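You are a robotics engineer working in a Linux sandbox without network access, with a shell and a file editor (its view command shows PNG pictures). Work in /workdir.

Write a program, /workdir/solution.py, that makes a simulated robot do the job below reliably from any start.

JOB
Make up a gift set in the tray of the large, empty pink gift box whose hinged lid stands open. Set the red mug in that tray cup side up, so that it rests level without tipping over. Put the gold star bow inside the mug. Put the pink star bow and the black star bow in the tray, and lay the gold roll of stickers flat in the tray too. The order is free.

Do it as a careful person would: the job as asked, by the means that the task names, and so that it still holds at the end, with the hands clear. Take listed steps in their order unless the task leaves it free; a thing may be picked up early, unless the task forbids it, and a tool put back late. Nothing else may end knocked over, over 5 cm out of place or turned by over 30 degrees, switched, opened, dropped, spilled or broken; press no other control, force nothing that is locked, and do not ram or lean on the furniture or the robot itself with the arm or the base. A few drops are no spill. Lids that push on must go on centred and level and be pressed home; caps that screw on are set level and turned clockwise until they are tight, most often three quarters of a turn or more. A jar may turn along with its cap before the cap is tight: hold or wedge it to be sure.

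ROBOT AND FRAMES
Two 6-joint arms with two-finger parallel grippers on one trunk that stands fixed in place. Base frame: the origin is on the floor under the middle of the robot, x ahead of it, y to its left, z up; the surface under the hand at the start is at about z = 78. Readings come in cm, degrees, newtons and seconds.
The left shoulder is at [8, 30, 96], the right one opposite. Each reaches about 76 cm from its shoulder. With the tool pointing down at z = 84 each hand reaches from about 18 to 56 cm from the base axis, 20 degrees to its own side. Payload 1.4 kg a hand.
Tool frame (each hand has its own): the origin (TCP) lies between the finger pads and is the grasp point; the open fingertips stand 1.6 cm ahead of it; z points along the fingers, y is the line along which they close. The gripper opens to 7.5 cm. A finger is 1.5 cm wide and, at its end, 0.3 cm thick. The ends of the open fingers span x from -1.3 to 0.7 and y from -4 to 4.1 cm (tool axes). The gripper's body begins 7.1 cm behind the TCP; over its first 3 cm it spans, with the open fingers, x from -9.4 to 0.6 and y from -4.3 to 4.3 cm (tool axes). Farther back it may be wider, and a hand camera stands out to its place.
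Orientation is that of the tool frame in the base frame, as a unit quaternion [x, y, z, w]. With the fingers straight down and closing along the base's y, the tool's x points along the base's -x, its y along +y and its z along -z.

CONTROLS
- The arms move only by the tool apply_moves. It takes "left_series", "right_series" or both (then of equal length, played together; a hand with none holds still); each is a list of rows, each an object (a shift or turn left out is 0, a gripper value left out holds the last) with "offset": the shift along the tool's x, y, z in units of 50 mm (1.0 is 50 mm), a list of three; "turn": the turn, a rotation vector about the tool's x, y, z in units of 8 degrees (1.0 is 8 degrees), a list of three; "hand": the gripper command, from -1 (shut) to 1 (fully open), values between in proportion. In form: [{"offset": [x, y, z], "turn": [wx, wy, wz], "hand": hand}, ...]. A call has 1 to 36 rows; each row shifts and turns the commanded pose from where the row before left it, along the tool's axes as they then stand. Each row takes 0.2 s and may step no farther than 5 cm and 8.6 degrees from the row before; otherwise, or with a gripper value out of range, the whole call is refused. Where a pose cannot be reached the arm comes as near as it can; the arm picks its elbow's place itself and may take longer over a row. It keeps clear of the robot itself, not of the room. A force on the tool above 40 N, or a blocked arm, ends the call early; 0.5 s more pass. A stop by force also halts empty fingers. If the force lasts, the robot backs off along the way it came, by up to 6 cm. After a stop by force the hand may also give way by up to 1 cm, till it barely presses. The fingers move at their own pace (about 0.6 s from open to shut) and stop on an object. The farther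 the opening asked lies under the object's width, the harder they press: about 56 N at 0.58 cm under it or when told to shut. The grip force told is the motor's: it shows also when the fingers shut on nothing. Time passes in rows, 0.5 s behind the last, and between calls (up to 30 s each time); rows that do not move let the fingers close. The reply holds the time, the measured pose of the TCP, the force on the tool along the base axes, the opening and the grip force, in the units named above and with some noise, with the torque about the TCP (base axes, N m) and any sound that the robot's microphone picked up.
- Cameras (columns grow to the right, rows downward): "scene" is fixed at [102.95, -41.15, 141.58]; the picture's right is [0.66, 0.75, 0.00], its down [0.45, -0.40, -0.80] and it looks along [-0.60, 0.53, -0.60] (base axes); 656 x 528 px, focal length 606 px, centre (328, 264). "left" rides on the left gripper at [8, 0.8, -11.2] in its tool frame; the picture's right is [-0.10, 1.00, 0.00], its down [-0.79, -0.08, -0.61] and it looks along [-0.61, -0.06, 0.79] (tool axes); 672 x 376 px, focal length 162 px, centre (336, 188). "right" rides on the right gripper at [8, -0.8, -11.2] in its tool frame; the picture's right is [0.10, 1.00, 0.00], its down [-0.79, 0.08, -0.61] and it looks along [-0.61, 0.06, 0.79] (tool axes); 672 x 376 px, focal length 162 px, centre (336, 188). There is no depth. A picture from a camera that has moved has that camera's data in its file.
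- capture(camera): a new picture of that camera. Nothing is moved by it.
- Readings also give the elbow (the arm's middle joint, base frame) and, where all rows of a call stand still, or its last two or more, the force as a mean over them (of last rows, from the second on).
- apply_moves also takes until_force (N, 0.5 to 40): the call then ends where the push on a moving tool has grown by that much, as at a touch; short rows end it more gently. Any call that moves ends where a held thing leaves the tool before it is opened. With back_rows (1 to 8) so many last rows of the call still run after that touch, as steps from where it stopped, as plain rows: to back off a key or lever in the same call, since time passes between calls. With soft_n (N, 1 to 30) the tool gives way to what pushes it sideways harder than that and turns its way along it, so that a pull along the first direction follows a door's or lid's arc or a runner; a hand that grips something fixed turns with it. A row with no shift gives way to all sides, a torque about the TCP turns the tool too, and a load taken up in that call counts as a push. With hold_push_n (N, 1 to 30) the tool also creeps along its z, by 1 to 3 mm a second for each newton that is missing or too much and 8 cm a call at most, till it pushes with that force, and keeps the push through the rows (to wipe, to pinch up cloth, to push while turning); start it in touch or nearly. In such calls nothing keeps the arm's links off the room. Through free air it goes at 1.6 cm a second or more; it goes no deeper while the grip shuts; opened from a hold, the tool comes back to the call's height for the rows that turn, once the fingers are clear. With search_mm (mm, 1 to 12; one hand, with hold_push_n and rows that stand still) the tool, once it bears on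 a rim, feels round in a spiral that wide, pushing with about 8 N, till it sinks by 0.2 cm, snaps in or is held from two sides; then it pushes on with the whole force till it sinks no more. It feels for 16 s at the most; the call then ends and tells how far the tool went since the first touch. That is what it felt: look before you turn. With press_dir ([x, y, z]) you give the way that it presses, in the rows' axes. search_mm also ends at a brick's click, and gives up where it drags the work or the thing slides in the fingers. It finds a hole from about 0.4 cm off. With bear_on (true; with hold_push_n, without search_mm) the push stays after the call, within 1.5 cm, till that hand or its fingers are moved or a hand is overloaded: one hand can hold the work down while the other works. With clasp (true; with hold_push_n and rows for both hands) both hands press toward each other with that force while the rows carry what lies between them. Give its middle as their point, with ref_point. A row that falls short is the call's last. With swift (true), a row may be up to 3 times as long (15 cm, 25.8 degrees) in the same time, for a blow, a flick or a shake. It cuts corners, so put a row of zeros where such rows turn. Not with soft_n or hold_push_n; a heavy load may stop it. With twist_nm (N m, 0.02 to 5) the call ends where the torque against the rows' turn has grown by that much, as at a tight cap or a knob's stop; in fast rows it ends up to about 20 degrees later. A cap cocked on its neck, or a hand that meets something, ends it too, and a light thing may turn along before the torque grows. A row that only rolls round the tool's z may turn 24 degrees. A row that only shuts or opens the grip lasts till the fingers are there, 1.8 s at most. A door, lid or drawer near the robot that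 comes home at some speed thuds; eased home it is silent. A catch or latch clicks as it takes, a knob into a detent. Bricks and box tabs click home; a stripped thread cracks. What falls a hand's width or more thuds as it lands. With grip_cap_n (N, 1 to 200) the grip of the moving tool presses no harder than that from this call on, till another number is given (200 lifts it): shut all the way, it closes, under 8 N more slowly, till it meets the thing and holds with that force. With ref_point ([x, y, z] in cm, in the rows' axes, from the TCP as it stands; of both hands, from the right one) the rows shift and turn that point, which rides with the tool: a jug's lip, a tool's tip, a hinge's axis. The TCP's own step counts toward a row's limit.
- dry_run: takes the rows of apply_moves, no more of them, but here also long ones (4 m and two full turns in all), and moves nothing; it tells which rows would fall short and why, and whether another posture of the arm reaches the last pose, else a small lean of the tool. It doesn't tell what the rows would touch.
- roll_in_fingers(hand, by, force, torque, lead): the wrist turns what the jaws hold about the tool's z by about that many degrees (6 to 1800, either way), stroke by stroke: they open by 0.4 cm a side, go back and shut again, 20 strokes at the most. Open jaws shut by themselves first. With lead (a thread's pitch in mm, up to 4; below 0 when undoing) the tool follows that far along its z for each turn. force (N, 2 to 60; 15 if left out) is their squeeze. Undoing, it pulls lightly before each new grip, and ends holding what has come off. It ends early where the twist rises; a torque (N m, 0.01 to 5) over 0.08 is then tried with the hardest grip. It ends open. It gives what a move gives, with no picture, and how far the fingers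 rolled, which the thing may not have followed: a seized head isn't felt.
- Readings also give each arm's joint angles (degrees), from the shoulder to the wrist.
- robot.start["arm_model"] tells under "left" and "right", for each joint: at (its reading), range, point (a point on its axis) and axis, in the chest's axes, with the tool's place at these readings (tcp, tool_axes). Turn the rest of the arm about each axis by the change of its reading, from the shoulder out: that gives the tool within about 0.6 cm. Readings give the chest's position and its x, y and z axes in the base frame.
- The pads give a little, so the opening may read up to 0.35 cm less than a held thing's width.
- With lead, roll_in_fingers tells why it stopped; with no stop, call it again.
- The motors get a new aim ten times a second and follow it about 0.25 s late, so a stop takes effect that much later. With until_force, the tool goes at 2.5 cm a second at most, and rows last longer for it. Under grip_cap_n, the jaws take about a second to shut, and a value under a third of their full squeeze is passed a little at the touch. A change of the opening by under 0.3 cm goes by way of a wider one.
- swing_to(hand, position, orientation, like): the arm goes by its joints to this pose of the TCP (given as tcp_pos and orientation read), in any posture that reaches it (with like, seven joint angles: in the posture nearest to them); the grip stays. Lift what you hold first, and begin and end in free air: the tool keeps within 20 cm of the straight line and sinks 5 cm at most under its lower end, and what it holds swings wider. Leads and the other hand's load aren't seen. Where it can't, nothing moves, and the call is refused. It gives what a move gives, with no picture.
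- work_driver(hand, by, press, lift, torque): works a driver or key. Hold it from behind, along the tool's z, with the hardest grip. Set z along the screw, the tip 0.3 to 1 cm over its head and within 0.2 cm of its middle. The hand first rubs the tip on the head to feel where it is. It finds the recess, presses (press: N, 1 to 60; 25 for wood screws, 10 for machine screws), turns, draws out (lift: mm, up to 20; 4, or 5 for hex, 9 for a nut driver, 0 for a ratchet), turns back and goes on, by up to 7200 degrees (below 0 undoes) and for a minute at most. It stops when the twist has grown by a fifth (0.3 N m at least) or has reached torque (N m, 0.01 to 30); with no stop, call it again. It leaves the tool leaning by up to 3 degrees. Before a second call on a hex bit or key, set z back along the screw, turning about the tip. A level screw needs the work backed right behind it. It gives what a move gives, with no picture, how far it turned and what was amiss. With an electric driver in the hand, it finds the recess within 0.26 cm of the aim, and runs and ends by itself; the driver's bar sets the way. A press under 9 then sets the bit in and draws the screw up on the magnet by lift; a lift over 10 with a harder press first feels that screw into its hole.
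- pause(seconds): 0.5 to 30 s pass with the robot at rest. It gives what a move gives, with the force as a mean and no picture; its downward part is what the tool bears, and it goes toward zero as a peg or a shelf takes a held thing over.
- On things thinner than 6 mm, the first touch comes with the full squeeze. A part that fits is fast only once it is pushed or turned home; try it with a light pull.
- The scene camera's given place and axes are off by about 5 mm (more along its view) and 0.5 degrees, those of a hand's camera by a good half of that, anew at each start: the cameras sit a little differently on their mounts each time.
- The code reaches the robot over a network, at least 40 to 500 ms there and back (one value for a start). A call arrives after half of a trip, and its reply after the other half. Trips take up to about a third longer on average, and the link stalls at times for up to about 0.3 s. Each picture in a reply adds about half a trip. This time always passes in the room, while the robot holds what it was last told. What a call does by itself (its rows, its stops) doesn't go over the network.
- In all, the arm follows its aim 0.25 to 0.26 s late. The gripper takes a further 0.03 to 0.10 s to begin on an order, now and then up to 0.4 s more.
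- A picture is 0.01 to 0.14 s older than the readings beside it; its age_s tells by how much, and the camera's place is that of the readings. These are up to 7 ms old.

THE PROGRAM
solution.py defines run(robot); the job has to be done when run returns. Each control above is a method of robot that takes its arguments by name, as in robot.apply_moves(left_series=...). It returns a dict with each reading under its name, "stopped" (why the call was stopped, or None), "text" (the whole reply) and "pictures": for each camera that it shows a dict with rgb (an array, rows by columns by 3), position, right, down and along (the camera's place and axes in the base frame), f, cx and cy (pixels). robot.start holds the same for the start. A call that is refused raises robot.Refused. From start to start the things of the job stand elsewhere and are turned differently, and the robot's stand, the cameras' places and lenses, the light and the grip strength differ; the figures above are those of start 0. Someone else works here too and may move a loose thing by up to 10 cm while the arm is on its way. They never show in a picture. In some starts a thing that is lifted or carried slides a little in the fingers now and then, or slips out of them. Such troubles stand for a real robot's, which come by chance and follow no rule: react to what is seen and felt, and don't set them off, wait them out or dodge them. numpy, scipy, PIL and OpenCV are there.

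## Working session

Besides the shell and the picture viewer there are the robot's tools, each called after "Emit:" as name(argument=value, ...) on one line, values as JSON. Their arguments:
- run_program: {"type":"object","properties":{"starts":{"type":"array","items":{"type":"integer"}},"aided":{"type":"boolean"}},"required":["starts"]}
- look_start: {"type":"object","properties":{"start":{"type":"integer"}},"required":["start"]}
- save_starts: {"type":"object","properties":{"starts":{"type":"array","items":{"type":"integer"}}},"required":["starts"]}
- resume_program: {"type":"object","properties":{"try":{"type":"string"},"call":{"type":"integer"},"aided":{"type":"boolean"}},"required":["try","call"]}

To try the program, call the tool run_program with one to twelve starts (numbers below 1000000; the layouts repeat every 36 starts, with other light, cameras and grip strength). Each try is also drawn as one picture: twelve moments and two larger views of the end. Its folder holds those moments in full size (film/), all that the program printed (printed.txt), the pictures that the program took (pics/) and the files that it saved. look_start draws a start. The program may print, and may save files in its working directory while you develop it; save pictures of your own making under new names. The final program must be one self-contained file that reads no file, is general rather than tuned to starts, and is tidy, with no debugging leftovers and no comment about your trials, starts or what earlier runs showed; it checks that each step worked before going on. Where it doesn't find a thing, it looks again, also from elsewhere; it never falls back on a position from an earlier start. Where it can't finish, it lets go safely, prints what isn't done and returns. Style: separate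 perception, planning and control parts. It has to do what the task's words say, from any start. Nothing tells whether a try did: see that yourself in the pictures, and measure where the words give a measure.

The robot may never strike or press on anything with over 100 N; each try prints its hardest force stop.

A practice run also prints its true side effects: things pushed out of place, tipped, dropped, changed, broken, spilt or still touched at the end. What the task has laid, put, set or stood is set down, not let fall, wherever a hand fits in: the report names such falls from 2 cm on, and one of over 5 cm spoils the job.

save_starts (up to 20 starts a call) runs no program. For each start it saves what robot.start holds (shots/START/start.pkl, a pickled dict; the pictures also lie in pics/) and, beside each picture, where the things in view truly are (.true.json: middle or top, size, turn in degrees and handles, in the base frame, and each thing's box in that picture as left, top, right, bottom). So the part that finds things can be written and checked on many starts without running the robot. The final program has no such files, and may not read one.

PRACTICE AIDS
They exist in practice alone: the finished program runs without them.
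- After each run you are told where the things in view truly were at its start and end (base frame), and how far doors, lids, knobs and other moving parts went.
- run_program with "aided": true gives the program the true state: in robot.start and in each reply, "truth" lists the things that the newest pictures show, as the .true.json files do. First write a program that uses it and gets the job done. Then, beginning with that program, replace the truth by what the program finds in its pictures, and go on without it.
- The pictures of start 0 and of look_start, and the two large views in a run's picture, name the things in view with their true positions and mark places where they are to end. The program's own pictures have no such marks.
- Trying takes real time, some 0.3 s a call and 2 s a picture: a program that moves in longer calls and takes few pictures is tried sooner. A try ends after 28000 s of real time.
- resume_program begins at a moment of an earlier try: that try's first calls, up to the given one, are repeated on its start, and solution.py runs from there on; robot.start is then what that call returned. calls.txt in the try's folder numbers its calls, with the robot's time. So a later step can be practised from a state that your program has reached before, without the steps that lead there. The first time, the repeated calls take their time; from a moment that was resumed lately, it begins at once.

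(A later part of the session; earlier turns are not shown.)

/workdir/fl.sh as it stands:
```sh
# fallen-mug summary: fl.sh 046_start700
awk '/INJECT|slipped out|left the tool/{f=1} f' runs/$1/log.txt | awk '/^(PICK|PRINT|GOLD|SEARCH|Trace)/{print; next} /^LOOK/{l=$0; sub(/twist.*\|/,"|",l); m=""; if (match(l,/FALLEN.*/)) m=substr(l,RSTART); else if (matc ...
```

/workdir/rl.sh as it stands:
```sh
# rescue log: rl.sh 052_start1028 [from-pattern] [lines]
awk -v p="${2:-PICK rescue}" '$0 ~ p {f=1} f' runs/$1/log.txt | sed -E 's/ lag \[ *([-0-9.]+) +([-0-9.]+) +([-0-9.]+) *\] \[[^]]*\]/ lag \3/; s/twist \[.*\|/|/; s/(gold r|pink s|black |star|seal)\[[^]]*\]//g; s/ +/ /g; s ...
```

Emit:
run_program(starts=[712,776,818,727,860,871,885,902], aided=true)

```text
start 712: the program ran to its end; ended at 379 s after 250 calls; force stops 0; side effects: none; picture: runs/054_start712/film.png
truly, at the start (base frame, cm): mug middle [60.6, 35.5, 82.7], turned 3.0 degrees; pink large magnetic gift box tray top [72.0, 1.0, 78.2], turned -92.0 degrees; star bow middle [42.1, 48.9, 78.9], turned 89.0 degrees; star bow middle [41.8, 20.8, 78.9], turned 77.0 degrees; star bow middle [34.1, 37.4, 78.9], turned -122.0 degrees; seal sticker roll middle [48.0, -7.6, 79.5], turned 96.0 degrees; cord offcut middle [41.9, -17.0, 78.2]; black rag middle [42.4, 7.0, 78.2]; ribbon spool middle [63.0, 69.0, 79.4], turned -164.0 degrees; sliding gift box middle [61.0, 85.0, 80.2], turned -180.0 degrees
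truly, at the end (base frame, cm): mug middle [66.3, 4.8, 83.0], turned -5.0 degrees; pink large magnetic gift box tray top [72.0, 1.0, 78.2], turned -92.0 degrees; star bow middle [64.4, 5.5, 79.9], turned 62.0 degrees; star bow middle [66.1, -9.5, 79.2], turned 22.0 degrees; seal sticker roll middle [69.3, -3.1, 79.8], turned 51.0 degrees; ribbon spool middle [63.0, 69.0, 79.4], turned -164.0 degrees; cord offcut middle [41.9, -17.0, 78.2]
truly, parts that move: gold magnetic gift box ribbon tab turns from -150 (shut) to 150 (open) degrees: 0 at the start, 0 to 0 on the way, 0 at the end; pink sliding gift box ribbon tab turns from -150 (shut) to 150 (open) degrees: -0 at the start, -0 to -0 on the way, -0 at the end; gold magnetic gift box lid turns from 0 (shut) to 125 (open) degrees: -0 at the start, -0 to -0 on the way, -0 at the end; pink sliding gift box drawer slides from 0 (shut) to 100 (open) mm: -0 at the start, -0 to -0 on the way, -0 at the end; pink large magnetic gift box lid turns from 0 (shut) to 125 (open) degrees: 125 at the start, 125 to 125 on the way, 125 at the end; pink large magnetic gift box ribbon tab turns from -150 (shut) to 150 (open) degrees: -124.6 at the start, -124.6 to -124.6 on the way, -124.6 at the end; pink magnetic gift box lid turns from 0 (shut) to 125 (open) degrees: -0 at the start, -0 to -0 on the way, -0 at the end; pink magnetic gift box ribbon tab turns from -150 (shut) to 150 (open) degrees: 0 at the start, 0 to 0 on the way, 0 at the end
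Setback: injected drop
The gift set is made up.

start 776: the program ran to its end; ended at 870 s after 505 calls; force stops 0; side effects: none; picture: runs/054_start776/film.png
truly, at the start (base frame, cm): mug middle [64.0, -16.0, 82.7], turned 118.0 degrees; pink large magnetic gift box tray top [72.0, -49.0, 78.2], turned -92.0 degrees; star bow middle [55.1, -0.2, 78.9], turned 69.0 degrees; star bow middle [49.7, -20.9, 78.9], turned -115.0 degrees; star bow middle [33.8, -24.0, 78.9], turned 75.0 degrees; seal sticker roll middle [39.0, -56.3, 79.5], turned -86.0 degrees; black rag middle [42.4, -43.0, 78.2]; sliding gift box middle [61.0, 35.0, 80.2], turned -180.0 degrees; ribbon spool middle [63.0, 19.0, 79.4], turned -164.0 degrees; smoothing block middle [61.0, 52.0, 79.1], turned -100.0 degrees; pink magnetic gift box ribbon tab middle [73.3, 33.0, 79.6], turned to 0.0 degrees (shut -150.0, open 150.0); large magnetic gift box middle [72.0, -49.0, 81.5], turned -92.0 degrees; cord offcut middle [41.9, -67.0, 78.2]; pink magnetic gift box lid middle [79.6, 33.0, 83.9], turned to -0.0 degrees (shut 0.0, open 125.0); magnetic gift box middle [81.0, 33.0, 81.0], turned -90.0 degrees; gold magnetic gift box ribbon tab middle [80.8, -15.0, 79.3], turned to 0.0 degrees (shut -150.0, open 150.0)
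truly, at the end (base frame, cm): mug middle [67.1, -59.0, 83.0], turned 20.0 degrees; pink large magnetic gift box tray top [72.0, -49.0, 78.2], turned -92.0 degrees; star bow middle [72.9, -3.8, 78.9], turned -159.0 degrees; star bow middle [70.7, -42.5, 79.2], turned -120.0 degrees; star bow middle [64.8, -38.0, 79.2], turned 43.0 degrees; seal sticker roll middle [68.1, -49.8, 79.8], turned -26.0 degrees; cord offcut middle [41.9, -67.0, 78.2]; black rag middle [42.4, -43.0, 78.2]; smoothing block middle [61.0, 52.0, 79.1], turned -100.0 degrees; cream sliding gift box drawer middle [61.0, 35.2, 79.5], slid to -0.0 (shut 0.0, open 10.0); sliding gift box middle [61.0, 35.0, 80.2], turned -180.0 degrees; large magnetic gift box middle [72.0, -49.0, 81.5], turned -92.0 degrees
truly, parts that move: pink magnetic gift box ribbon tab turns from -150 (shut) to 150 (open) degrees: 0 at the start, 0 to 0 on the way, 0 at the end; pink magnetic gift box lid turns from 0 (shut) to 125 (open) degrees: -0 at the start, -0 to -0 on the way, -0 at the end; gold magnetic gift box ribbon tab turns from -150 (shut) to 150 (open) degrees: 0 at the start, 0 to 0 on the way, 0 at the end; pink sliding gift box ribbon tab turns from -150 (shut) to 150 (open) degrees: -0 at the start, -0 to -0 on the way, -0 at the end; gold magnetic gift box lid turns from 0 (shut) to 125 (open) degrees: -0 at the start, -0 to -0 on the way, -0 at the end; pink sliding gift box drawer slides from 0 (shut) to 100 (open) mm: -0 at the start, -0 to -0 on the way, -0 at the end; pink large magnetic gift box lid turns from 0 (shut) to 125 (open) degrees: 125 at the start, 125 to 125 on the way, 125 at the end; pink large magnetic gift box ribbon tab turns from -150 (shut) to 150 (open) degrees: -124.6 at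 the start, -124.6 to -124.6 on the way, -124.6 at the end
Setback: the black star bow is not where it was
Setback: injected drop
Not done: gold star bow

start 818: the program ran to its end; ended at 433 s after 299 calls; force stops 0; side effects: none; picture: runs/054_start818/film.png
truly, at the start (base frame, cm): mug middle [70.1, 29.9, 82.7], turned 13.0 degrees; pink large magnetic gift box tray top [72.0, -9.0, 78.2], turned -92.0 degrees; star bow middle [58.4, 31.6, 78.9], turned -25.0 degrees; star bow middle [35.6, 13.3, 78.9], turned 148.0 degrees; star bow middle [45.9, 32.4, 78.9], turned -9.0 degrees; seal sticker roll middle [46.9, -19.6, 79.5], turned 88.0 degrees; cord offcut middle [41.9, -27.0, 78.2]; black rag middle [42.4, -3.0, 78.2]; ribbon spool middle [63.0, 59.0, 79.4], turned -164.0 degrees; large magnetic gift box middle [72.0, -9.0, 81.5], turned -92.0 degrees; gold magnetic gift box ribbon tab middle [80.8, 25.0, 79.3], turned to 0.0 degrees (shut -150.0, open 150.0)
truly, at the end (base frame, cm): mug middle [67.9, 0.7, 83.0], turned -28.0 degrees; pink large magnetic gift box tray top [72.0, -9.0, 78.2], turned -92.0 degrees; star bow middle [64.8, -13.8, 79.2], turned 88.0 degrees; star bow middle [68.5, -19.7, 79.2], turned -119.0 degrees; seal sticker roll middle [67.9, -7.8, 79.8], turned 114.0 degrees; cord offcut middle [41.9, -27.0, 78.2]; ribbon spool middle [63.0, 59.0, 79.4], turned -164.0 degrees; sliding gift box middle [61.0, 75.0, 80.2], turned -180.0 degrees
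truly, parts that move: gold magnetic gift box ribbon tab turns from -150 (shut) to 150 (open) degrees: 0 at the start, 0 to 1.6 on the way, 1.6 at the end; gold magnetic gift box lid turns from 0 (shut) to 125 (open) degrees: -0 at the start, -0 to -0 on the way, -0 at the end; pink sliding gift box ribbon tab turns from -150 (shut) to 150 (open) degrees: -0 at the start, -0 to -0 on the way, -0 at the end; pink sliding gift box drawer slides from 0 (shut) to 100 (open) mm: -0 at the start, -0 to -0 on the way, -0 at the end; pink large magnetic gift box lid turns from 0 (shut) to 125 (open) degrees: 125 at the start, 125 to 125 on the way, 125 at the end; pink large magnetic gift box ribbon tab turns from -150 (shut) to 150 (open) degrees: -124.6 at the start, -124.6 to -124.6 on the way, -124.6 at the end; pink magnetic gift box ribbon tab turns from -150 (shut) to 150 (open) degrees: 0 at the start, 0 to 0 on the way, 0 at the end
Setback: injected drop
The gift set is made up.

start 727: the program ran to its end; ended at 380 s after 277 calls; force stops 0; side effects: none; picture: runs/054_start727/film.png
truly, at the start (base frame, cm): mug middle [61.1, 20.3, 82.7], turned -104.0 degrees; pink large magnetic gift box tray top [72.0, -9.0, 78.2], turned -92.0 degrees; star bow middle [49.9, 38.1, 78.9], turned -76.0 degrees; star bow middle [44.2, 27.1, 78.9], turned 60.0 degrees; star bow middle [33.2, 15.2, 78.9], turned 108.0 degrees; seal sticker roll middle [51.6, -17.6, 79.5], turned 124.0 degrees; cord offcut middle [41.9, -27.0, 78.2]; black rag middle [42.4, -3.0, 78.2]; ribbon spool middle [63.0, 59.0, 79.4], turned -164.0 degrees; large magnetic gift box middle [72.0, -9.0, 81.5], turned -92.0 degrees; gold magnetic gift box ribbon tab middle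 [80.8, 25.0, 79.3], turned to 0.0 degrees (shut -150.0, open 150.0)
truly, at the end (base frame, cm): mug middle [65.0, 1.0, 83.0], turned -125.0 degrees; pink large magnetic gift box tray top [72.0, -9.0, 78.2], turned -92.0 degrees; star bow middle [66.1, 1.7, 79.9], turned -125.0 degrees; star bow middle [69.7, -6.9, 79.2], turned -29.0 degrees; star bow middle [65.1, -12.3, 79.2], turned 42.0 degrees; seal sticker roll middle [69.1, -19.0, 79.8], turned 119.0 degrees; ribbon spool middle [63.0, 59.0, 79.4], turned -164.0 degrees; cord offcut middle [41.9, -27.0, 78.2]
truly, parts that move: gold magnetic gift box ribbon tab turns from -150 (shut) to 150 (open) degrees: 0 at the start, 0 to 0 on the way, 0 at the end; gold magnetic gift box lid turns from 0 (shut) to 125 (open) degrees: -0 at the start, -0 to -0 on the way, -0 at the end; pink magnetic gift box ribbon tab turns from -150 (shut) to 150 (open) degrees: 0 at the start, 0 to 0 on the way, 0 at the end; pink sliding gift box drawer slides from 0 (shut) to 100 (open) mm: -0 at the start, -0 to -0 on the way, -0 at the end; pink sliding gift box ribbon tab turns from -150 (shut) to 150 (open) degrees: -0 at the start, -0 to -0 on the way, -0 at the end; pink large magnetic gift box lid turns from 0 (shut) to 125 (open) degrees: 125 at the start, 125 to 125 on the way, 125 at the end; pink large magnetic gift box ribbon tab turns from -150 (shut) to 150 (open) degrees: -124.6 at the start, -124.6 to -124.6 on the way, -124.6 at the end; pink magnetic gift box lid turns from 0 (shut) to 125 (open) degrees: -0 at the start, -0 to -0 on the way, -0 at the end
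Setback: the black star bow is not where it was
Setback: injected drop
The gift set is made up.

start 860: the program ran to its end; ended at 434 s after 234 calls; force stops 0; side effects: none; picture: runs/054_start860/film.png
truly, at the start (base frame, cm): mug middle [57.1, 31.2, 82.7], turned 179.0 degrees; pink large magnetic gift box tray top [67.0, -4.0, 78.2], turned -92.0 degrees; star bow middle [44.2, 31.6, 78.9], turned 54.0 degrees; star bow middle [34.2, 32.5, 78.9], turned 16.0 degrees; star bow middle [22.7, 17.0, 78.9], turned -23.0 degrees; seal sticker roll middle [48.9, -16.2, 79.5], turned 96.0 degrees; cord offcut middle [36.9, -22.0, 78.2]; black rag middle [37.4, 2.0, 78.2]; sliding gift box middle [56.0, 80.0, 80.2], turned -180.0 degrees; large magnetic gift box middle [67.0, -4.0, 81.5], turned -92.0 degrees
truly, at the end (base frame, cm): mug middle [61.6, -3.4, 83.0], turned 132.0 degrees; pink large magnetic gift box tray top [67.0, -4.0, 78.2], turned -92.0 degrees; star bow middle [63.1, 5.1, 79.2], turned 10.0 degrees; star bow middle [60.9, -12.6, 79.2], turned -40.0 degrees; seal sticker roll middle [71.5, -13.1, 79.8], turned 112.0 degrees; cord offcut middle [36.9, -22.0, 78.2]
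truly, parts that move: pink large magnetic gift box lid turns from 0 (shut) to 125 (open) degrees: 125 at the start, 125 to 125 on the way, 125 at the end; gold magnetic gift box lid turns from 0 (shut) to 125 (open) degrees: -0 at the start, -0 to -0 on the way, -0 at the end; pink sliding gift box ribbon tab turns from -150 (shut) to 150 (open) degrees: -0 at the start, -0 to -0 on the way, -0 at the end; pink sliding gift box drawer slides from 0 (shut) to 100 (open) mm: -0 at the start, -0 to -0 on the way, -0 at the end; gold magnetic gift box ribbon tab turns from -150 (shut) to 150 (open) degrees: 0 at the start, 0 to 0 on the way, 0 at the end; pink large magnetic gift box ribbon tab turns from -150 (shut) to 150 (open) degrees: -124.6 at the start, -124.6 to -124.6 on the way, -124.6 at the end; pink magnetic gift box lid turns from 0 (shut) to 125 (open) degrees: -0 at the start, -0 to -0 on the way, -0 at the end
Setback: injected drop
The gift set is made up.

start 871: the program ran to its end; ended at 449 s after 305 calls; force stops 0; side effects: none; picture: runs/054_start871/film.png
truly, at the start (base frame, cm): mug middle [61.1, 20.3, 82.7], turned -104.0 degrees; pink large magnetic gift box tray top [72.0, -9.0, 78.2], turned -92.0 degrees; star bow middle [49.9, 38.1, 78.9], turned -76.0 degrees; star bow middle [44.2, 27.1, 78.9], turned 60.0 degrees; star bow middle [33.2, 15.2, 78.9], turned 108.0 degrees; seal sticker roll middle [51.6, -17.6, 79.5], turned 124.0 degrees; cord offcut middle [41.9, -27.0, 78.2]; black rag middle [42.4, -3.0, 78.2]; ribbon spool middle [63.0, 59.0, 79.4], turned -164.0 degrees; large magnetic gift box middle [72.0, -9.0, 81.5], turned -92.0 degrees; gold magnetic gift box ribbon tab middle [80.8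, 25.0, 79.3], turned to 0.0 degrees (shut -150.0, open 150.0)
truly, at the end (base frame, cm): mug middle [64.7, 0.7, 83.0], turned -131.0 degrees; pink large magnetic gift box tray top [72.0, -9.0, 78.2], turned -92.0 degrees; star bow middle [66.1, 1.3, 79.9], turned -144.0 degrees; star bow middle [69.8, -7.1, 79.2], turned -29.0 degrees; star bow middle [64.9, -13.7, 79.2], turned 66.0 degrees; seal sticker roll middle [69.3, -19.1, 79.8], turned 99.0 degrees; ribbon spool middle [63.0, 59.0, 79.4], turned -164.0 degrees; cord offcut middle [41.9, -27.0, 78.2]; sliding gift box middle [61.0, 75.0, 80.2], turned -180.0 degrees
truly, parts that move: gold magnetic gift box ribbon tab turns from -150 (shut) to 150 (open) degrees: 0 at the start, 0 to 0 on the way, 0 at the end; gold magnetic gift box lid turns from 0 (shut) to 125 (open) degrees: -0 at the start, -0 to -0 on the way, -0 at the end; pink magnetic gift box ribbon tab turns from -150 (shut) to 150 (open) degrees: 0 at the start, 0 to 0 on the way, 0 at the end; pink sliding gift box drawer slides from 0 (shut) to 100 (open) mm: -0 at the start, -0 to -0 on the way, -0 at the end; pink sliding gift box ribbon tab turns from -150 (shut) to 150 (open) degrees: -0 at the start, -0 to -0 on the way, -0 at the end; pink large magnetic gift box lid turns from 0 (shut) to 125 (open) degrees: 125 at the start, 125 to 125 on the way, 125 at the end; pink large magnetic gift box ribbon tab turns from -150 (shut) to 150 (open) degrees: -124.6 at the start, -124.6 to -124.6 on the way, -124.6 at the end; pink magnetic gift box lid turns from 0 (shut) to 125 (open) degrees: -0 at the start, -0 to -0 on the way, -0 at the end
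Setback: injected drop
Setback: the fingers did not get the red mug
The gift set is made up.

start 885: the program ran to its end; ended at 318 s after 215 calls; force stops 0; side effects: none; picture: runs/054_start885/film.png
truly, at the start (base frame, cm): mug middle [65.6, 19.9, 82.7], turned -158.0 degrees; pink large magnetic gift box tray top [77.0, -14.0, 78.2], turned -92.0 degrees; star bow middle [49.4, 38.6, 78.9], turned 42.0 degrees; star bow middle [54.1, 10.6, 78.9], turned -24.0 degrees; star bow middle [34.8, 11.6, 78.9], turned -61.0 degrees; seal sticker roll middle [45.1, -23.3, 79.5], turned -67.0 degrees; cord offcut middle [46.9, -32.0, 78.2]; black rag middle [47.4, -8.0, 78.2]; ribbon spool middle [68.0, 54.0, 79.4], turned -164.0 degrees; large magnetic gift box middle [77.0, -14.0, 81.5], turned -92.0 degrees
truly, at the end (base frame, cm): mug middle [71.7, -7.7, 83.0], turned -126.0 degrees; pink large magnetic gift box tray top [77.0, -14.0, 78.2], turned -92.0 degrees; star bow middle [74.1, -26.2, 79.2], turned -81.0 degrees; star bow middle [73.0, -20.5, 79.2], turned -125.0 degrees; seal sticker roll middle [75.5, -13.6, 79.8], turned -83.0 degrees; cord offcut middle [46.9, -32.0, 78.2]; ribbon spool middle [68.0, 54.0, 79.4], turned -164.0 degrees; sliding gift box middle [66.0, 70.0, 80.2], turned -180.0 degrees
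truly, parts that move: pink magnetic gift box ribbon tab turns from -150 (shut) to 150 (open) degrees: 0 at the start, 0 to 0 on the way, 0 at the end; gold magnetic gift box ribbon tab turns from -150 (shut) to 150 (open) degrees: 0 at the start, 0 to 0 on the way, 0 at the end; gold magnetic gift box lid turns from 0 (shut) to 125 (open) degrees: -0 at the start, -0 to -0 on the way, -0 at the end; pink sliding gift box drawer slides from 0 (shut) to 100 (open) mm: -0 at the start, -0 to -0 on the way, -0 at the end; pink sliding gift box ribbon tab turns from -150 (shut) to 150 (open) degrees: -0 at the start, -0 to -0 on the way, -0 at the end; pink large magnetic gift box lid turns from 0 (shut) to 125 (open) degrees: 125 at the start, 125 to 125 on the way, 125 at the end; pink large magnetic gift box ribbon tab turns from -150 (shut) to 150 (open) degrees: -124.6 at the start, -125 to -124.6 on the way, -125 at the end
Setback: the left arm was stopped: stopped in row 16 (left hand): the held thing left the tool; the commanded pose is now the measured one
The gift set is made up.

start 902: the program ran to its end; ended at 445 s after 255 calls; force stops 0; side effects: none; picture: runs/054_start902/film.png
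truly, at the start (base frame, cm): mug middle [66.1, 28.6, 82.7], turned 127.0 degrees; pink large magnetic gift box tray top [72.0, -9.0, 78.2], turned -92.0 degrees; star bow middle [45.2, 24.7, 78.9], turned 160.0 degrees; star bow middle [49.3, 12.4, 78.9], turned -139.0 degrees; star bow middle [28.4, 20.2, 78.9], turned 148.0 degrees; seal sticker roll middle [52.7, -21.2, 79.5], turned -61.0 degrees; cord offcut middle [41.9, -27.0, 78.2]; black rag middle [42.4, -3.0, 78.2]; ribbon spool middle [63.0, 59.0, 79.4], turned -164.0 degrees; large magnetic gift box middle [72.0, -9.0, 81.5], turned -92.0 degrees; gold magnetic gift box ribbon tab middle [80.8, 25.0, 79.3], turned to 0.0 degrees (shut -150.0, open 150.0)
truly, at the end (base frame, cm): mug middle [65.7, 0.2, 83.0], turned 127.0 degrees; pink large magnetic gift box tray top [72.0, -9.0, 78.2], turned -92.0 degrees; star bow middle [69.4, -8.3, 79.2], turned 175.0 degrees; star bow middle [65.1, -13.8, 79.2], turned 73.0 degrees; seal sticker roll middle [69.1, -19.1, 79.8], turned -78.0 degrees; cord offcut middle [41.9, -27.0, 78.2]; ribbon spool middle [63.0, 59.0, 79.4], turned -164.0 degrees
truly, parts that move: gold magnetic gift box ribbon tab turns from -150 (shut) to 150 (open) degrees: 0 at the start, 0 to 0 on the way, 0 at the end; gold magnetic gift box lid turns from 0 (shut) to 125 (open) degrees: -0 at the start, -0 to -0 on the way, -0 at the end; pink sliding gift box ribbon tab turns from -150 (shut) to 150 (open) degrees: -0 at the start, -0 to -0 on the way, -0 at the end; pink sliding gift box drawer slides from 0 (shut) to 100 (open) mm: -0 at the start, -0 to -0 on the way, -0 at the end; pink large magnetic gift box lid turns from 0 (shut) to 125 (open) degrees: 125 at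 the start, 125 to 125 on the way, 125 at the end; pink large magnetic gift box ribbon tab turns from -150 (shut) to 150 (open) degrees: -124.6 at the start, -124.6 to -124.6 on the way, -124.6 at the end
Setback: injected drop
The gift set is made up.
```

```bash
cd /workdir && cp final_v3.py solution.py; for s in 712 776 818 727 860 871 885 902; do echo "== $s"; awk '/INJECT|left the tool/{f=1} f' runs/054_start$s/log.txt | awk '/truth/{if (match($0,/mug\[[^]]*\](tilt[0-9]+ yaw[-0-9.]+)?/)) t=substr($0,RSTART,RLENGTH)} /^(PICK|PRINT|GOLD|SEARCH|Trace)/{if ($1=="PICK") print $0, t; else print}' | sed -E 's/ +/ /g; s/\[ /[/g; s/\. /  /g; s/\.\]/]/g; s/ +/ /g' | cut -c1-170 | uniq | head -16; done
```

```text
== 712
PRINT INJECT [60.73 38.86 92.21]
PRINT Setback: injected drop
SEARCH ['red mug'] set()
PICK rescue left hold [-2.49 -0 3.66] rim 0 twist 40.0 draw [-11.71 -2.63 0 ] cost 8.2 tool [44 50 0] mug[70 47.7 81.1]tilt89 yaw-46.0
PICK rescue left hold [-3.76 0.01 8.98] rim -1 twist 0.0 draw [0 0 0] cost 0.3 tool [49 -6 -82] mug[58.2 44.9 81.1]tilt89 yaw-8.0
PICK red mug left [8 45 0] rim 1 -> tray [66.5 5.12 78.3 ] cost 3.1 mug[57.5 36.8 82.7]
GOLD True 4.1
PRINT The gift set is made up.
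== 776
PRINT INJECT [62.23 -24.31 91.47]
PRINT Setback: injected drop
PICK rescue right hold [-2.33 0.62 3.53] rim 0 twist 0.0 draw [-10.28 6.19 0 ] cost 8.6 tool [84 52 -25] mug[69.4 -11.1 81.1]tilt89 yaw153.0
PICK rescue left hold [-3.7 0.65 8.75] rim -1 twist -30.0 draw [0 0 0] cost 0.3 tool [28 0 -90] mug[60.4 -5.8 81.1]tilt89 yaw153.0
PICK red mug right [39 55 -0] rim -1 -> tray [65.9 -59.84 78.3 ] cost 2.3 mug[55.3 -12.3 82.7]
GOLD False 4.3
SEARCH ['gold star bow'] set()
GOLD False 3.9
SEARCH ['gold star bow'] set()
GOLD False 3.9
SEARCH ['gold star bow'] set()
GOLD False 2.1
SEARCH ['gold star bow'] set()
GOLD False 4.0
SEARCH ['gold star bow'] set()
GOLD False 2.2
== 818
PRINT INJECT [63.14 18.58 92.11]
PRINT Setback: injected drop
PICK rescue left hold [-2.24 -0.6 1.41] rim 0 twist 20.0 draw [-17.81 2.63 0 ] cost 18.4 tool [-51 57 28] mug[75.4 18 81.1]tilt89 yaw63.0
PICK rescue left hold [-2.69 -0 4.22] rim 0 twist -80.0 draw [-5.91 1.03 0 ] cost 7.5 tool [-8 30 0] mug[58.6 20.7 81.1]tilt89 yaw81.0
PICK rescue left hold [-3.7 0.65 8.75] rim 1 twist 0.0 draw [0 -0 0] cost 0.0 tool [-51 -13 74] mug[52.2 21.7 81.1]tilt89 yaw1.0
PICK red mug left [-20 60 0] rim -1 -> tray [66.74 1.35 78.3 ] cost 3.0 mug[51.8 30.5 82.7]
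GOLD True 4.1
PRINT The gift set is made up.
== 727
PRINT INJECT [61.17 26.42 93.03]
PRINT Setback: injected drop
PICK rescue left hold [-2.59 -0.7 4.22] rim 0 twist -40.0 draw [-5.99 0.31 0 ] cost 7.4 tool [-76 29 17] mug[63.4 23.3 81.1]tilt89 yaw-153.0
PICK rescue left hold [-3.76 -0 8.75] rim 1 twist 0.0 draw [-0 -0 0] cost 0.0 tool [-68 -6 82] mug[57.2 23.4 81.1]tilt89 yaw166.0
PICK red mug left [-59 60 0] rim 1 -> tray [66.62 2.65 78.3 ] cost 4.6 mug[60.2 31.5 82.7]
GOLD True 2.7
PRINT The gift set is made up.
== 860
PRINT INJECT [60.9 29.78 93.61]
PRINT Setback: injected drop
PICK rescue left hold [-3.25 -1.88 8.75] rim -1 twist -30.0 draw [-0 0 0] cost 0.2 tool [86 -24 -57] mug[58.1 29.5 81.1]tilt89 yaw-153.0
PICK red mug left [-8 55 0] rim -1 -> tray [62.58 -6.31 78.3 ] cost 2.6 mug[59.9 21.8 82.7]
GOLD None 2.2
PRINT The gift set is made up.
== 871
PRINT INJECT [63.13 27.69 93.25]
PRINT Setback: injected drop
PICK rescue left hold [-2.41 -1.39 4.96] rim 0 twist -40.0 draw [-6 0.23 0 ] cost 8.8 tool [97 -13 -31] mug[68.5 23.4 81.1]tilt89 yaw-160.0
PRINT Setback: the fingers did not get the red mug
PICK rescue left hold [-2.41 -1.39 4.96] rim 0 twist -40.0 draw [-5.99 0.25 0 ] cost 8.9 tool [98 -13 -31] mug[69 23.2 81.1]tilt89 yaw-159.0
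PICK rescue left hold [-3.76 -0.01 8.98] rim 1 twist 0.0 draw [-0 -0 0] cost 0.1 tool [-80 -6 82] mug[63.3 23.5 81.1]tilt89 yaw158.0
PICK red mug left [-39 60 -0] rim 1 -> tray [66.8 4.12 78.3 ] cost 6.1 mug[67.5 31.1 82.7]
GOLD True 4.2
PRINT The gift set is made up.
== 885
PRINT Setback: the left arm was stopped: stopped in row 16 (left hand): the held thing left the tool; the commanded pose is now the measured one
PICK red mug right [21 75 0] rim -1 -> tray [74.84 -4.33 78.3 ] cost 18.9 mug[62.4 19.4 82.7]
GOLD True 8.1
PRINT The gift set is made up.
== 902
PRINT INJECT [61.43 16.07 92.46]
PRINT Setback: injected drop
PICK rescue left hold [-2.69 0 4.78] rim 0 twist 60.0 draw [-14.28 -10.96 0 ] cost 8.0 tool [-12 30 0] mug[59.1 23.1 81.1]tilt89 yaw78.0
PICK rescue left hold [-3.25 1.88 8.75] rim 1 twist 0.0 draw [-0 -0 0] cost 0.0 tool [-99 -24 57] mug[45.2 12.7 81.1]tilt89 yaw138.0
PICK red mug right [47 55 -0] rim -1 -> tray [65.18 -0.53 78.3 ] cost 3.2 mug[51 18.9 82.7]
GOLD True 2.1
PRINT The gift set is made up.
```

```bash
cd /workdir && ./rl.sh 054_start871 "PICK rescue" 64 | cut -c1-120; grep -B3 -A6 "GOLD None" runs/054_start860/log.txt | sed -E 's/ +/ /g' | cut -c1-200 | tail -12;  python3 inmug.py 054 860:59,31.2:62.9,-4.8 818:68.2,29.5:66.2,1.6 885:67.4,20.6:72.8,-6.2 902:67.2,27.1:66.8,-1.3
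```

```text
PICK rescue left hold [-2.41 -1.39 4.96] rim 0 twist -40.0 draw [-6 0.23 0 ] cost 8.8 tool [97 -13 -31]
 [187] l rows 1 at [63.66 13.89 92.49] [-136 -1 30] lag 0.44 F [-7 3 -2] w 7.49 g 0.1 
 [188] l rows 36 at [53.81 19.95 88.98] [9 26 -18] lag -2.52 F [-1 -0 -1] w 7.49 g 0.1 
 [189] l rows 24 at [64.76 21.72 91.92] [96 -13 -31] lag 0.42 F [-7 -0 -0] w 7.49 g 0.0 
LOOK [191] left True | h3 FALLEN [68.2 23.1 81.8] -70 [-70 -65 -60]
 truth mug[68.5 23.4 81.1]tilt89 yaw-160.0 
 [192] l rows 2 at [65.04 21.74 88.92] [102 -14 -31] lag 0.8 F [2 1 2] w 7.49 g 0.0 
LOOK [193] left True | h4 FALLEN [68.2 22.7 81.8] -72 [-70 -65 -60 -55]
 truth mug[68.5 23.4 81.1]tilt89 yaw-160.0<tool [-2.3 0.6 8.2]> 
 [194] l rows 1 at [64.89 21.28 88.34] [102 -14 -31] lag 0.85 F [-6 0 1] w 7.49 g 0.1 
 settled 1 err [-0.05 0.07 -0.29] rot 2.1
 [195] l rows 1 at [65.03 21.21 87.16] [102 -13 -31] lag 0.66 F [-8 0 2] w 7.49 g 0.0 
 lowered 1 err [0.38 0.26 0.13] rot 2.0
 [196] l rows 1 at [65.56 21.48 86.25] [102 -14 -32] lag 0.63 F [-4 0 2] w 7.49 g 0.1 
 lowered 1 err [0.37 0.18 -0 ] rot 2.6
 [197] l rows 1 at [65.87 21.68 84.94] [103 -14 -31] lag 0.3 F [-4 0 2] w 7.49 g 0.1 
 lowered 1 err [0.59 0.17 0.26] rot 2.7
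 [198] l rows 1 at [66.85 22 84.63] [102 -14 -33] lag 0.73 F [-1 -0 1] w 7.49 g 0.1 
 [199] l rows 1 at [67 21.97 84.25] [102 -14 -33] lag 0.82 F [0 -0 2] w 7.49 g 0.1 
 lowered 2 err [-0.02 0.07 -0.09] rot 3.7
 [200] l rows 1 at [67.52 21.88 84.73] [102 -15 -35] lag 1.3 F [-8 1 3] w 6.3 g 26.7 
 [201] l rows 1 at [67.54 21.93 84.76] [102 -15 -35] lag 1.33 F [-3 1 2] w 6.3 g 26.0 
 [202] l rows 1 at [67.39 21.98 84.59] [102 -15 -34] lag 1.16 F [-0 0 2] w 7.5 g 0.1 
 lowered 0 err [-1.98 -0.51 2.7 ] rot 4.6
 lowered 0 err [-1.46 -0.32 1.66] rot 4.6
 lowered 0 err [-0.93 -0.13 0.61] rot 4.6
 [203] l rows 1 at [67.11 21.97 84.1 ] [102 -14 -34] lag 1.12 F [-3 -0 2] w 7.5 g 0.0 
 lowered 1 err [-0.13 0.07 0.06] rot 4.2
 [204] l rows 1 at [67.55 21.9 84.6 ] [102 -15 -35] lag 1.62 F [-9 1 3] w 6.38 g 25.7 
 [205] l rows 1 at [67.55 21.96 84.66] [102 -15 -35] lag 1.68 F [1 -1 3] w 6.36 g 25.3 
 [206] l rows 1 at [67.14 22.03 84.21] [102 -14 -34] lag 1.23 F [-1 -0 2] w 7.5 g 0.0 
 lowered 0 err [-1.73 -0.56 3.08] rot 4.2
 lowered 0 err [-1.21 -0.37 2.04] rot 4.2
 lowered 0 err [-0.68 -0.18 0.99] rot 4.2
 lowered 0 err [-0.16 0.01 -0.05] rot 4.2
 [207] l rows 1 at [67.52 21.89 84.54] [102 -15 -35] lag 1.56 F [-8 2 2] w 6.45 g 25.2 
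 [208] l rows 1 at [67.56 22.05 84.63] [102 -15 -35] lag 1.65 F [-6 1 2] w 6.4 g 25.2 
 [209] l rows 1 at [67.17 22.08 84.16] [102 -14 -34] lag 1.18 F [-2 0 1] w 7.51 g 0.1 
PRINT Setback: the fingers did not get the red mug
RECOVER ['red mug'] set()
 [210] l rows 5 at [66.95 22.16 92.6 ] [103 -14 -33] lag -1.4 F [-0 -0 -3] w 7.51 g 0.0 
LOOK [211] scene None | h3 FALLEN [68.7 22.8 81.9] -71 [-65 -60 -55]
 truth mug[69 23.2 81.1]tilt89 yaw-159.0 
 [212] l rows 36 at [55.44 20.09 94.86] [-40 35 6] lag 2.86 F [-5 1 -2] w 7.51 g 0.0 
 [213] l rows 24 at [64.66 13.7 92.36] [-136 -0 35] lag 0.36 F [-9 3 -2] w 7.51 g 0.1 
LOOK [215] left True | h2 FALLEN [68.8 22.9 82 ] -75 [-65 -60]
 truth mug[69 23.2 81.1]tilt89 yaw-159.0 
PICK rescue left hold [-2.41 -1.39 4.96] rim 0 twist -40.0 draw [-5.99 0.25 0 ] cost 8.9 tool [98 -13 -31]
 [216] l rows 1 at [64.95 13.46 92.78] [-135 -1 35] lag 0.43 F [-6 2 -1] w 7.51 g 0.0 
 [217] l rows 36 at [54.37 19.62 89.05] [10 27 -20] lag -2.45 F [-2 -0 -1] w 7.51 g 0.1 
 [218] l rows 24 at [65.17 21.54 92 ] [97 -13 -31] lag 0.5 F [-1 -1 -0] w 7.51 g 0.0 
LOOK [220] left True | h4 FALLEN [68.7 22.7 81.7] -70 [-70 -65 -60 -55]
 truth mug[69 23.2 81.1]tilt89 yaw-159.0 
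 [221] l rows 2 at [65.51 21.33 88.84] [102 -14 -31] lag 0.84 F [-8 1 1] w 7.51 g 0.0 
LOOK [222] left True | h4 FALLEN [68.8 22.8 81.5] -71 [-70 -65 -60 -55]
 truth mug[69 23.2 81.1]tilt89 yaw-159.0<tool [-2.6 0.6 8.3]> 
 [223] l rows 1 at [65.43 21.37 87.98] [102 -13 -31] lag 0.65 F [5 -0 1] w 7.51 g 0.0 
 settled 1 err [0.02 0.01 -0.14] rot 0.4
 [224] l rows 1 at [65.57 21.45 86.77] [102 -13 -30] lag 0.42 F [-0 1 0] w 7.51 g 0.0 
 lowered 1 err [0.4 0.11 0.2 ] rot 0.6
 [225] l rows 1 at [66.1 21.47 86.09] [102 -13 -31] lag 0.52 F [-9 0 2] w 7.51 g 0.0 
 [226] l rows 1 at [66.29 21.65 85.75] [102 -13 -31] lag 0.29 F [-7 0 -1] w 7.51 g 0.0 
 lowered 2 err [0.21 0.1 0.21] rot 0.8
 [227] l rows 1 at [66.64 21.75 84.96] [102 -13 -32] lag 0.28 F [-7 0 1] w 7.51 g 0.1 
 [225] t397.7 l rows 31 at [31.56 55.33 97.13] [45. 21. -0.] lag [ 0.1 -0.13 0.13] [-0.2 -0.6 0.5 -0.5 0. 0.3] F [-2. -4. -2.] w 2.43 g 0.0 
 [227] t407.1 r rows 36 at [ 57.18 -18.97 98.4 ] [ 87. 5. -30.] lag [ -3.21 -22.28 6.4 ] [-14.6 -19.6 13.5 16.5 -11.9 -28.3] F [5. 3. 2.] w 5.95 g 0.0 
 [228] t414.4 r rows 31 at [60.46 3.15 91.91] [132. -0. -40.] lag [ 0.07 -0.16 -0.09] [-0. 0.3 -0.5 0.5 -0.6 -0.4] F [9. 8. 1.] w 5.95 g 0.0 
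GOLD None 2.2
LOOK [230] right True twist [ 0.4 1. -0.8] shift [-0.05 -1.93 -0.33] | gold r[ 72.4 -14.9] pink s[62.9 3.1] black [ 61.1 -14.4] red mu[62.8 -6.5] h2
 truth mug[63. -6.6 83. ] star[63. -5.1 81.4]tilt90 yaw-6.0 star[63.2 3.3 79.2] star[ 61. -14.4 79.2] seal[ 71.6 -14.8 79.8]
 [231] t424.7 r rows 36 at [ 55.72 -22.96 97.43] [ 77. 6. -27.] lag [24.27 32.5 0.43] [ 59.7 26.5 -31.7 -0.8 -7.7 63.2] F [9. 3. 1.] w 5.95 g 0.0 
 [232] t432.3 r rows 33 at [ 31.51 -55.25 96.87] [-44. 19. -0.] lag [ 0.06 0.21 -0.13] [ 0.5 0.3 -0.1 0.4 -0.2 0.2] F [ 5. -3. 1.] w 5.95 g 0.1 
LOOK [234] scene None | gold r[ 72.4 -14.9] pink s[62.9 3.1] black [ 61.1 -14.4] red mu[62.8 -6.5] h3
 truth mug[63. -6.6 83. ] star[63. -5.1 81.4]tilt90 yaw-6.0 star[63.2 3.3 79.2] star[ 61. -14.4 79.2] seal[ 71.6 -14.8 79.8]
```

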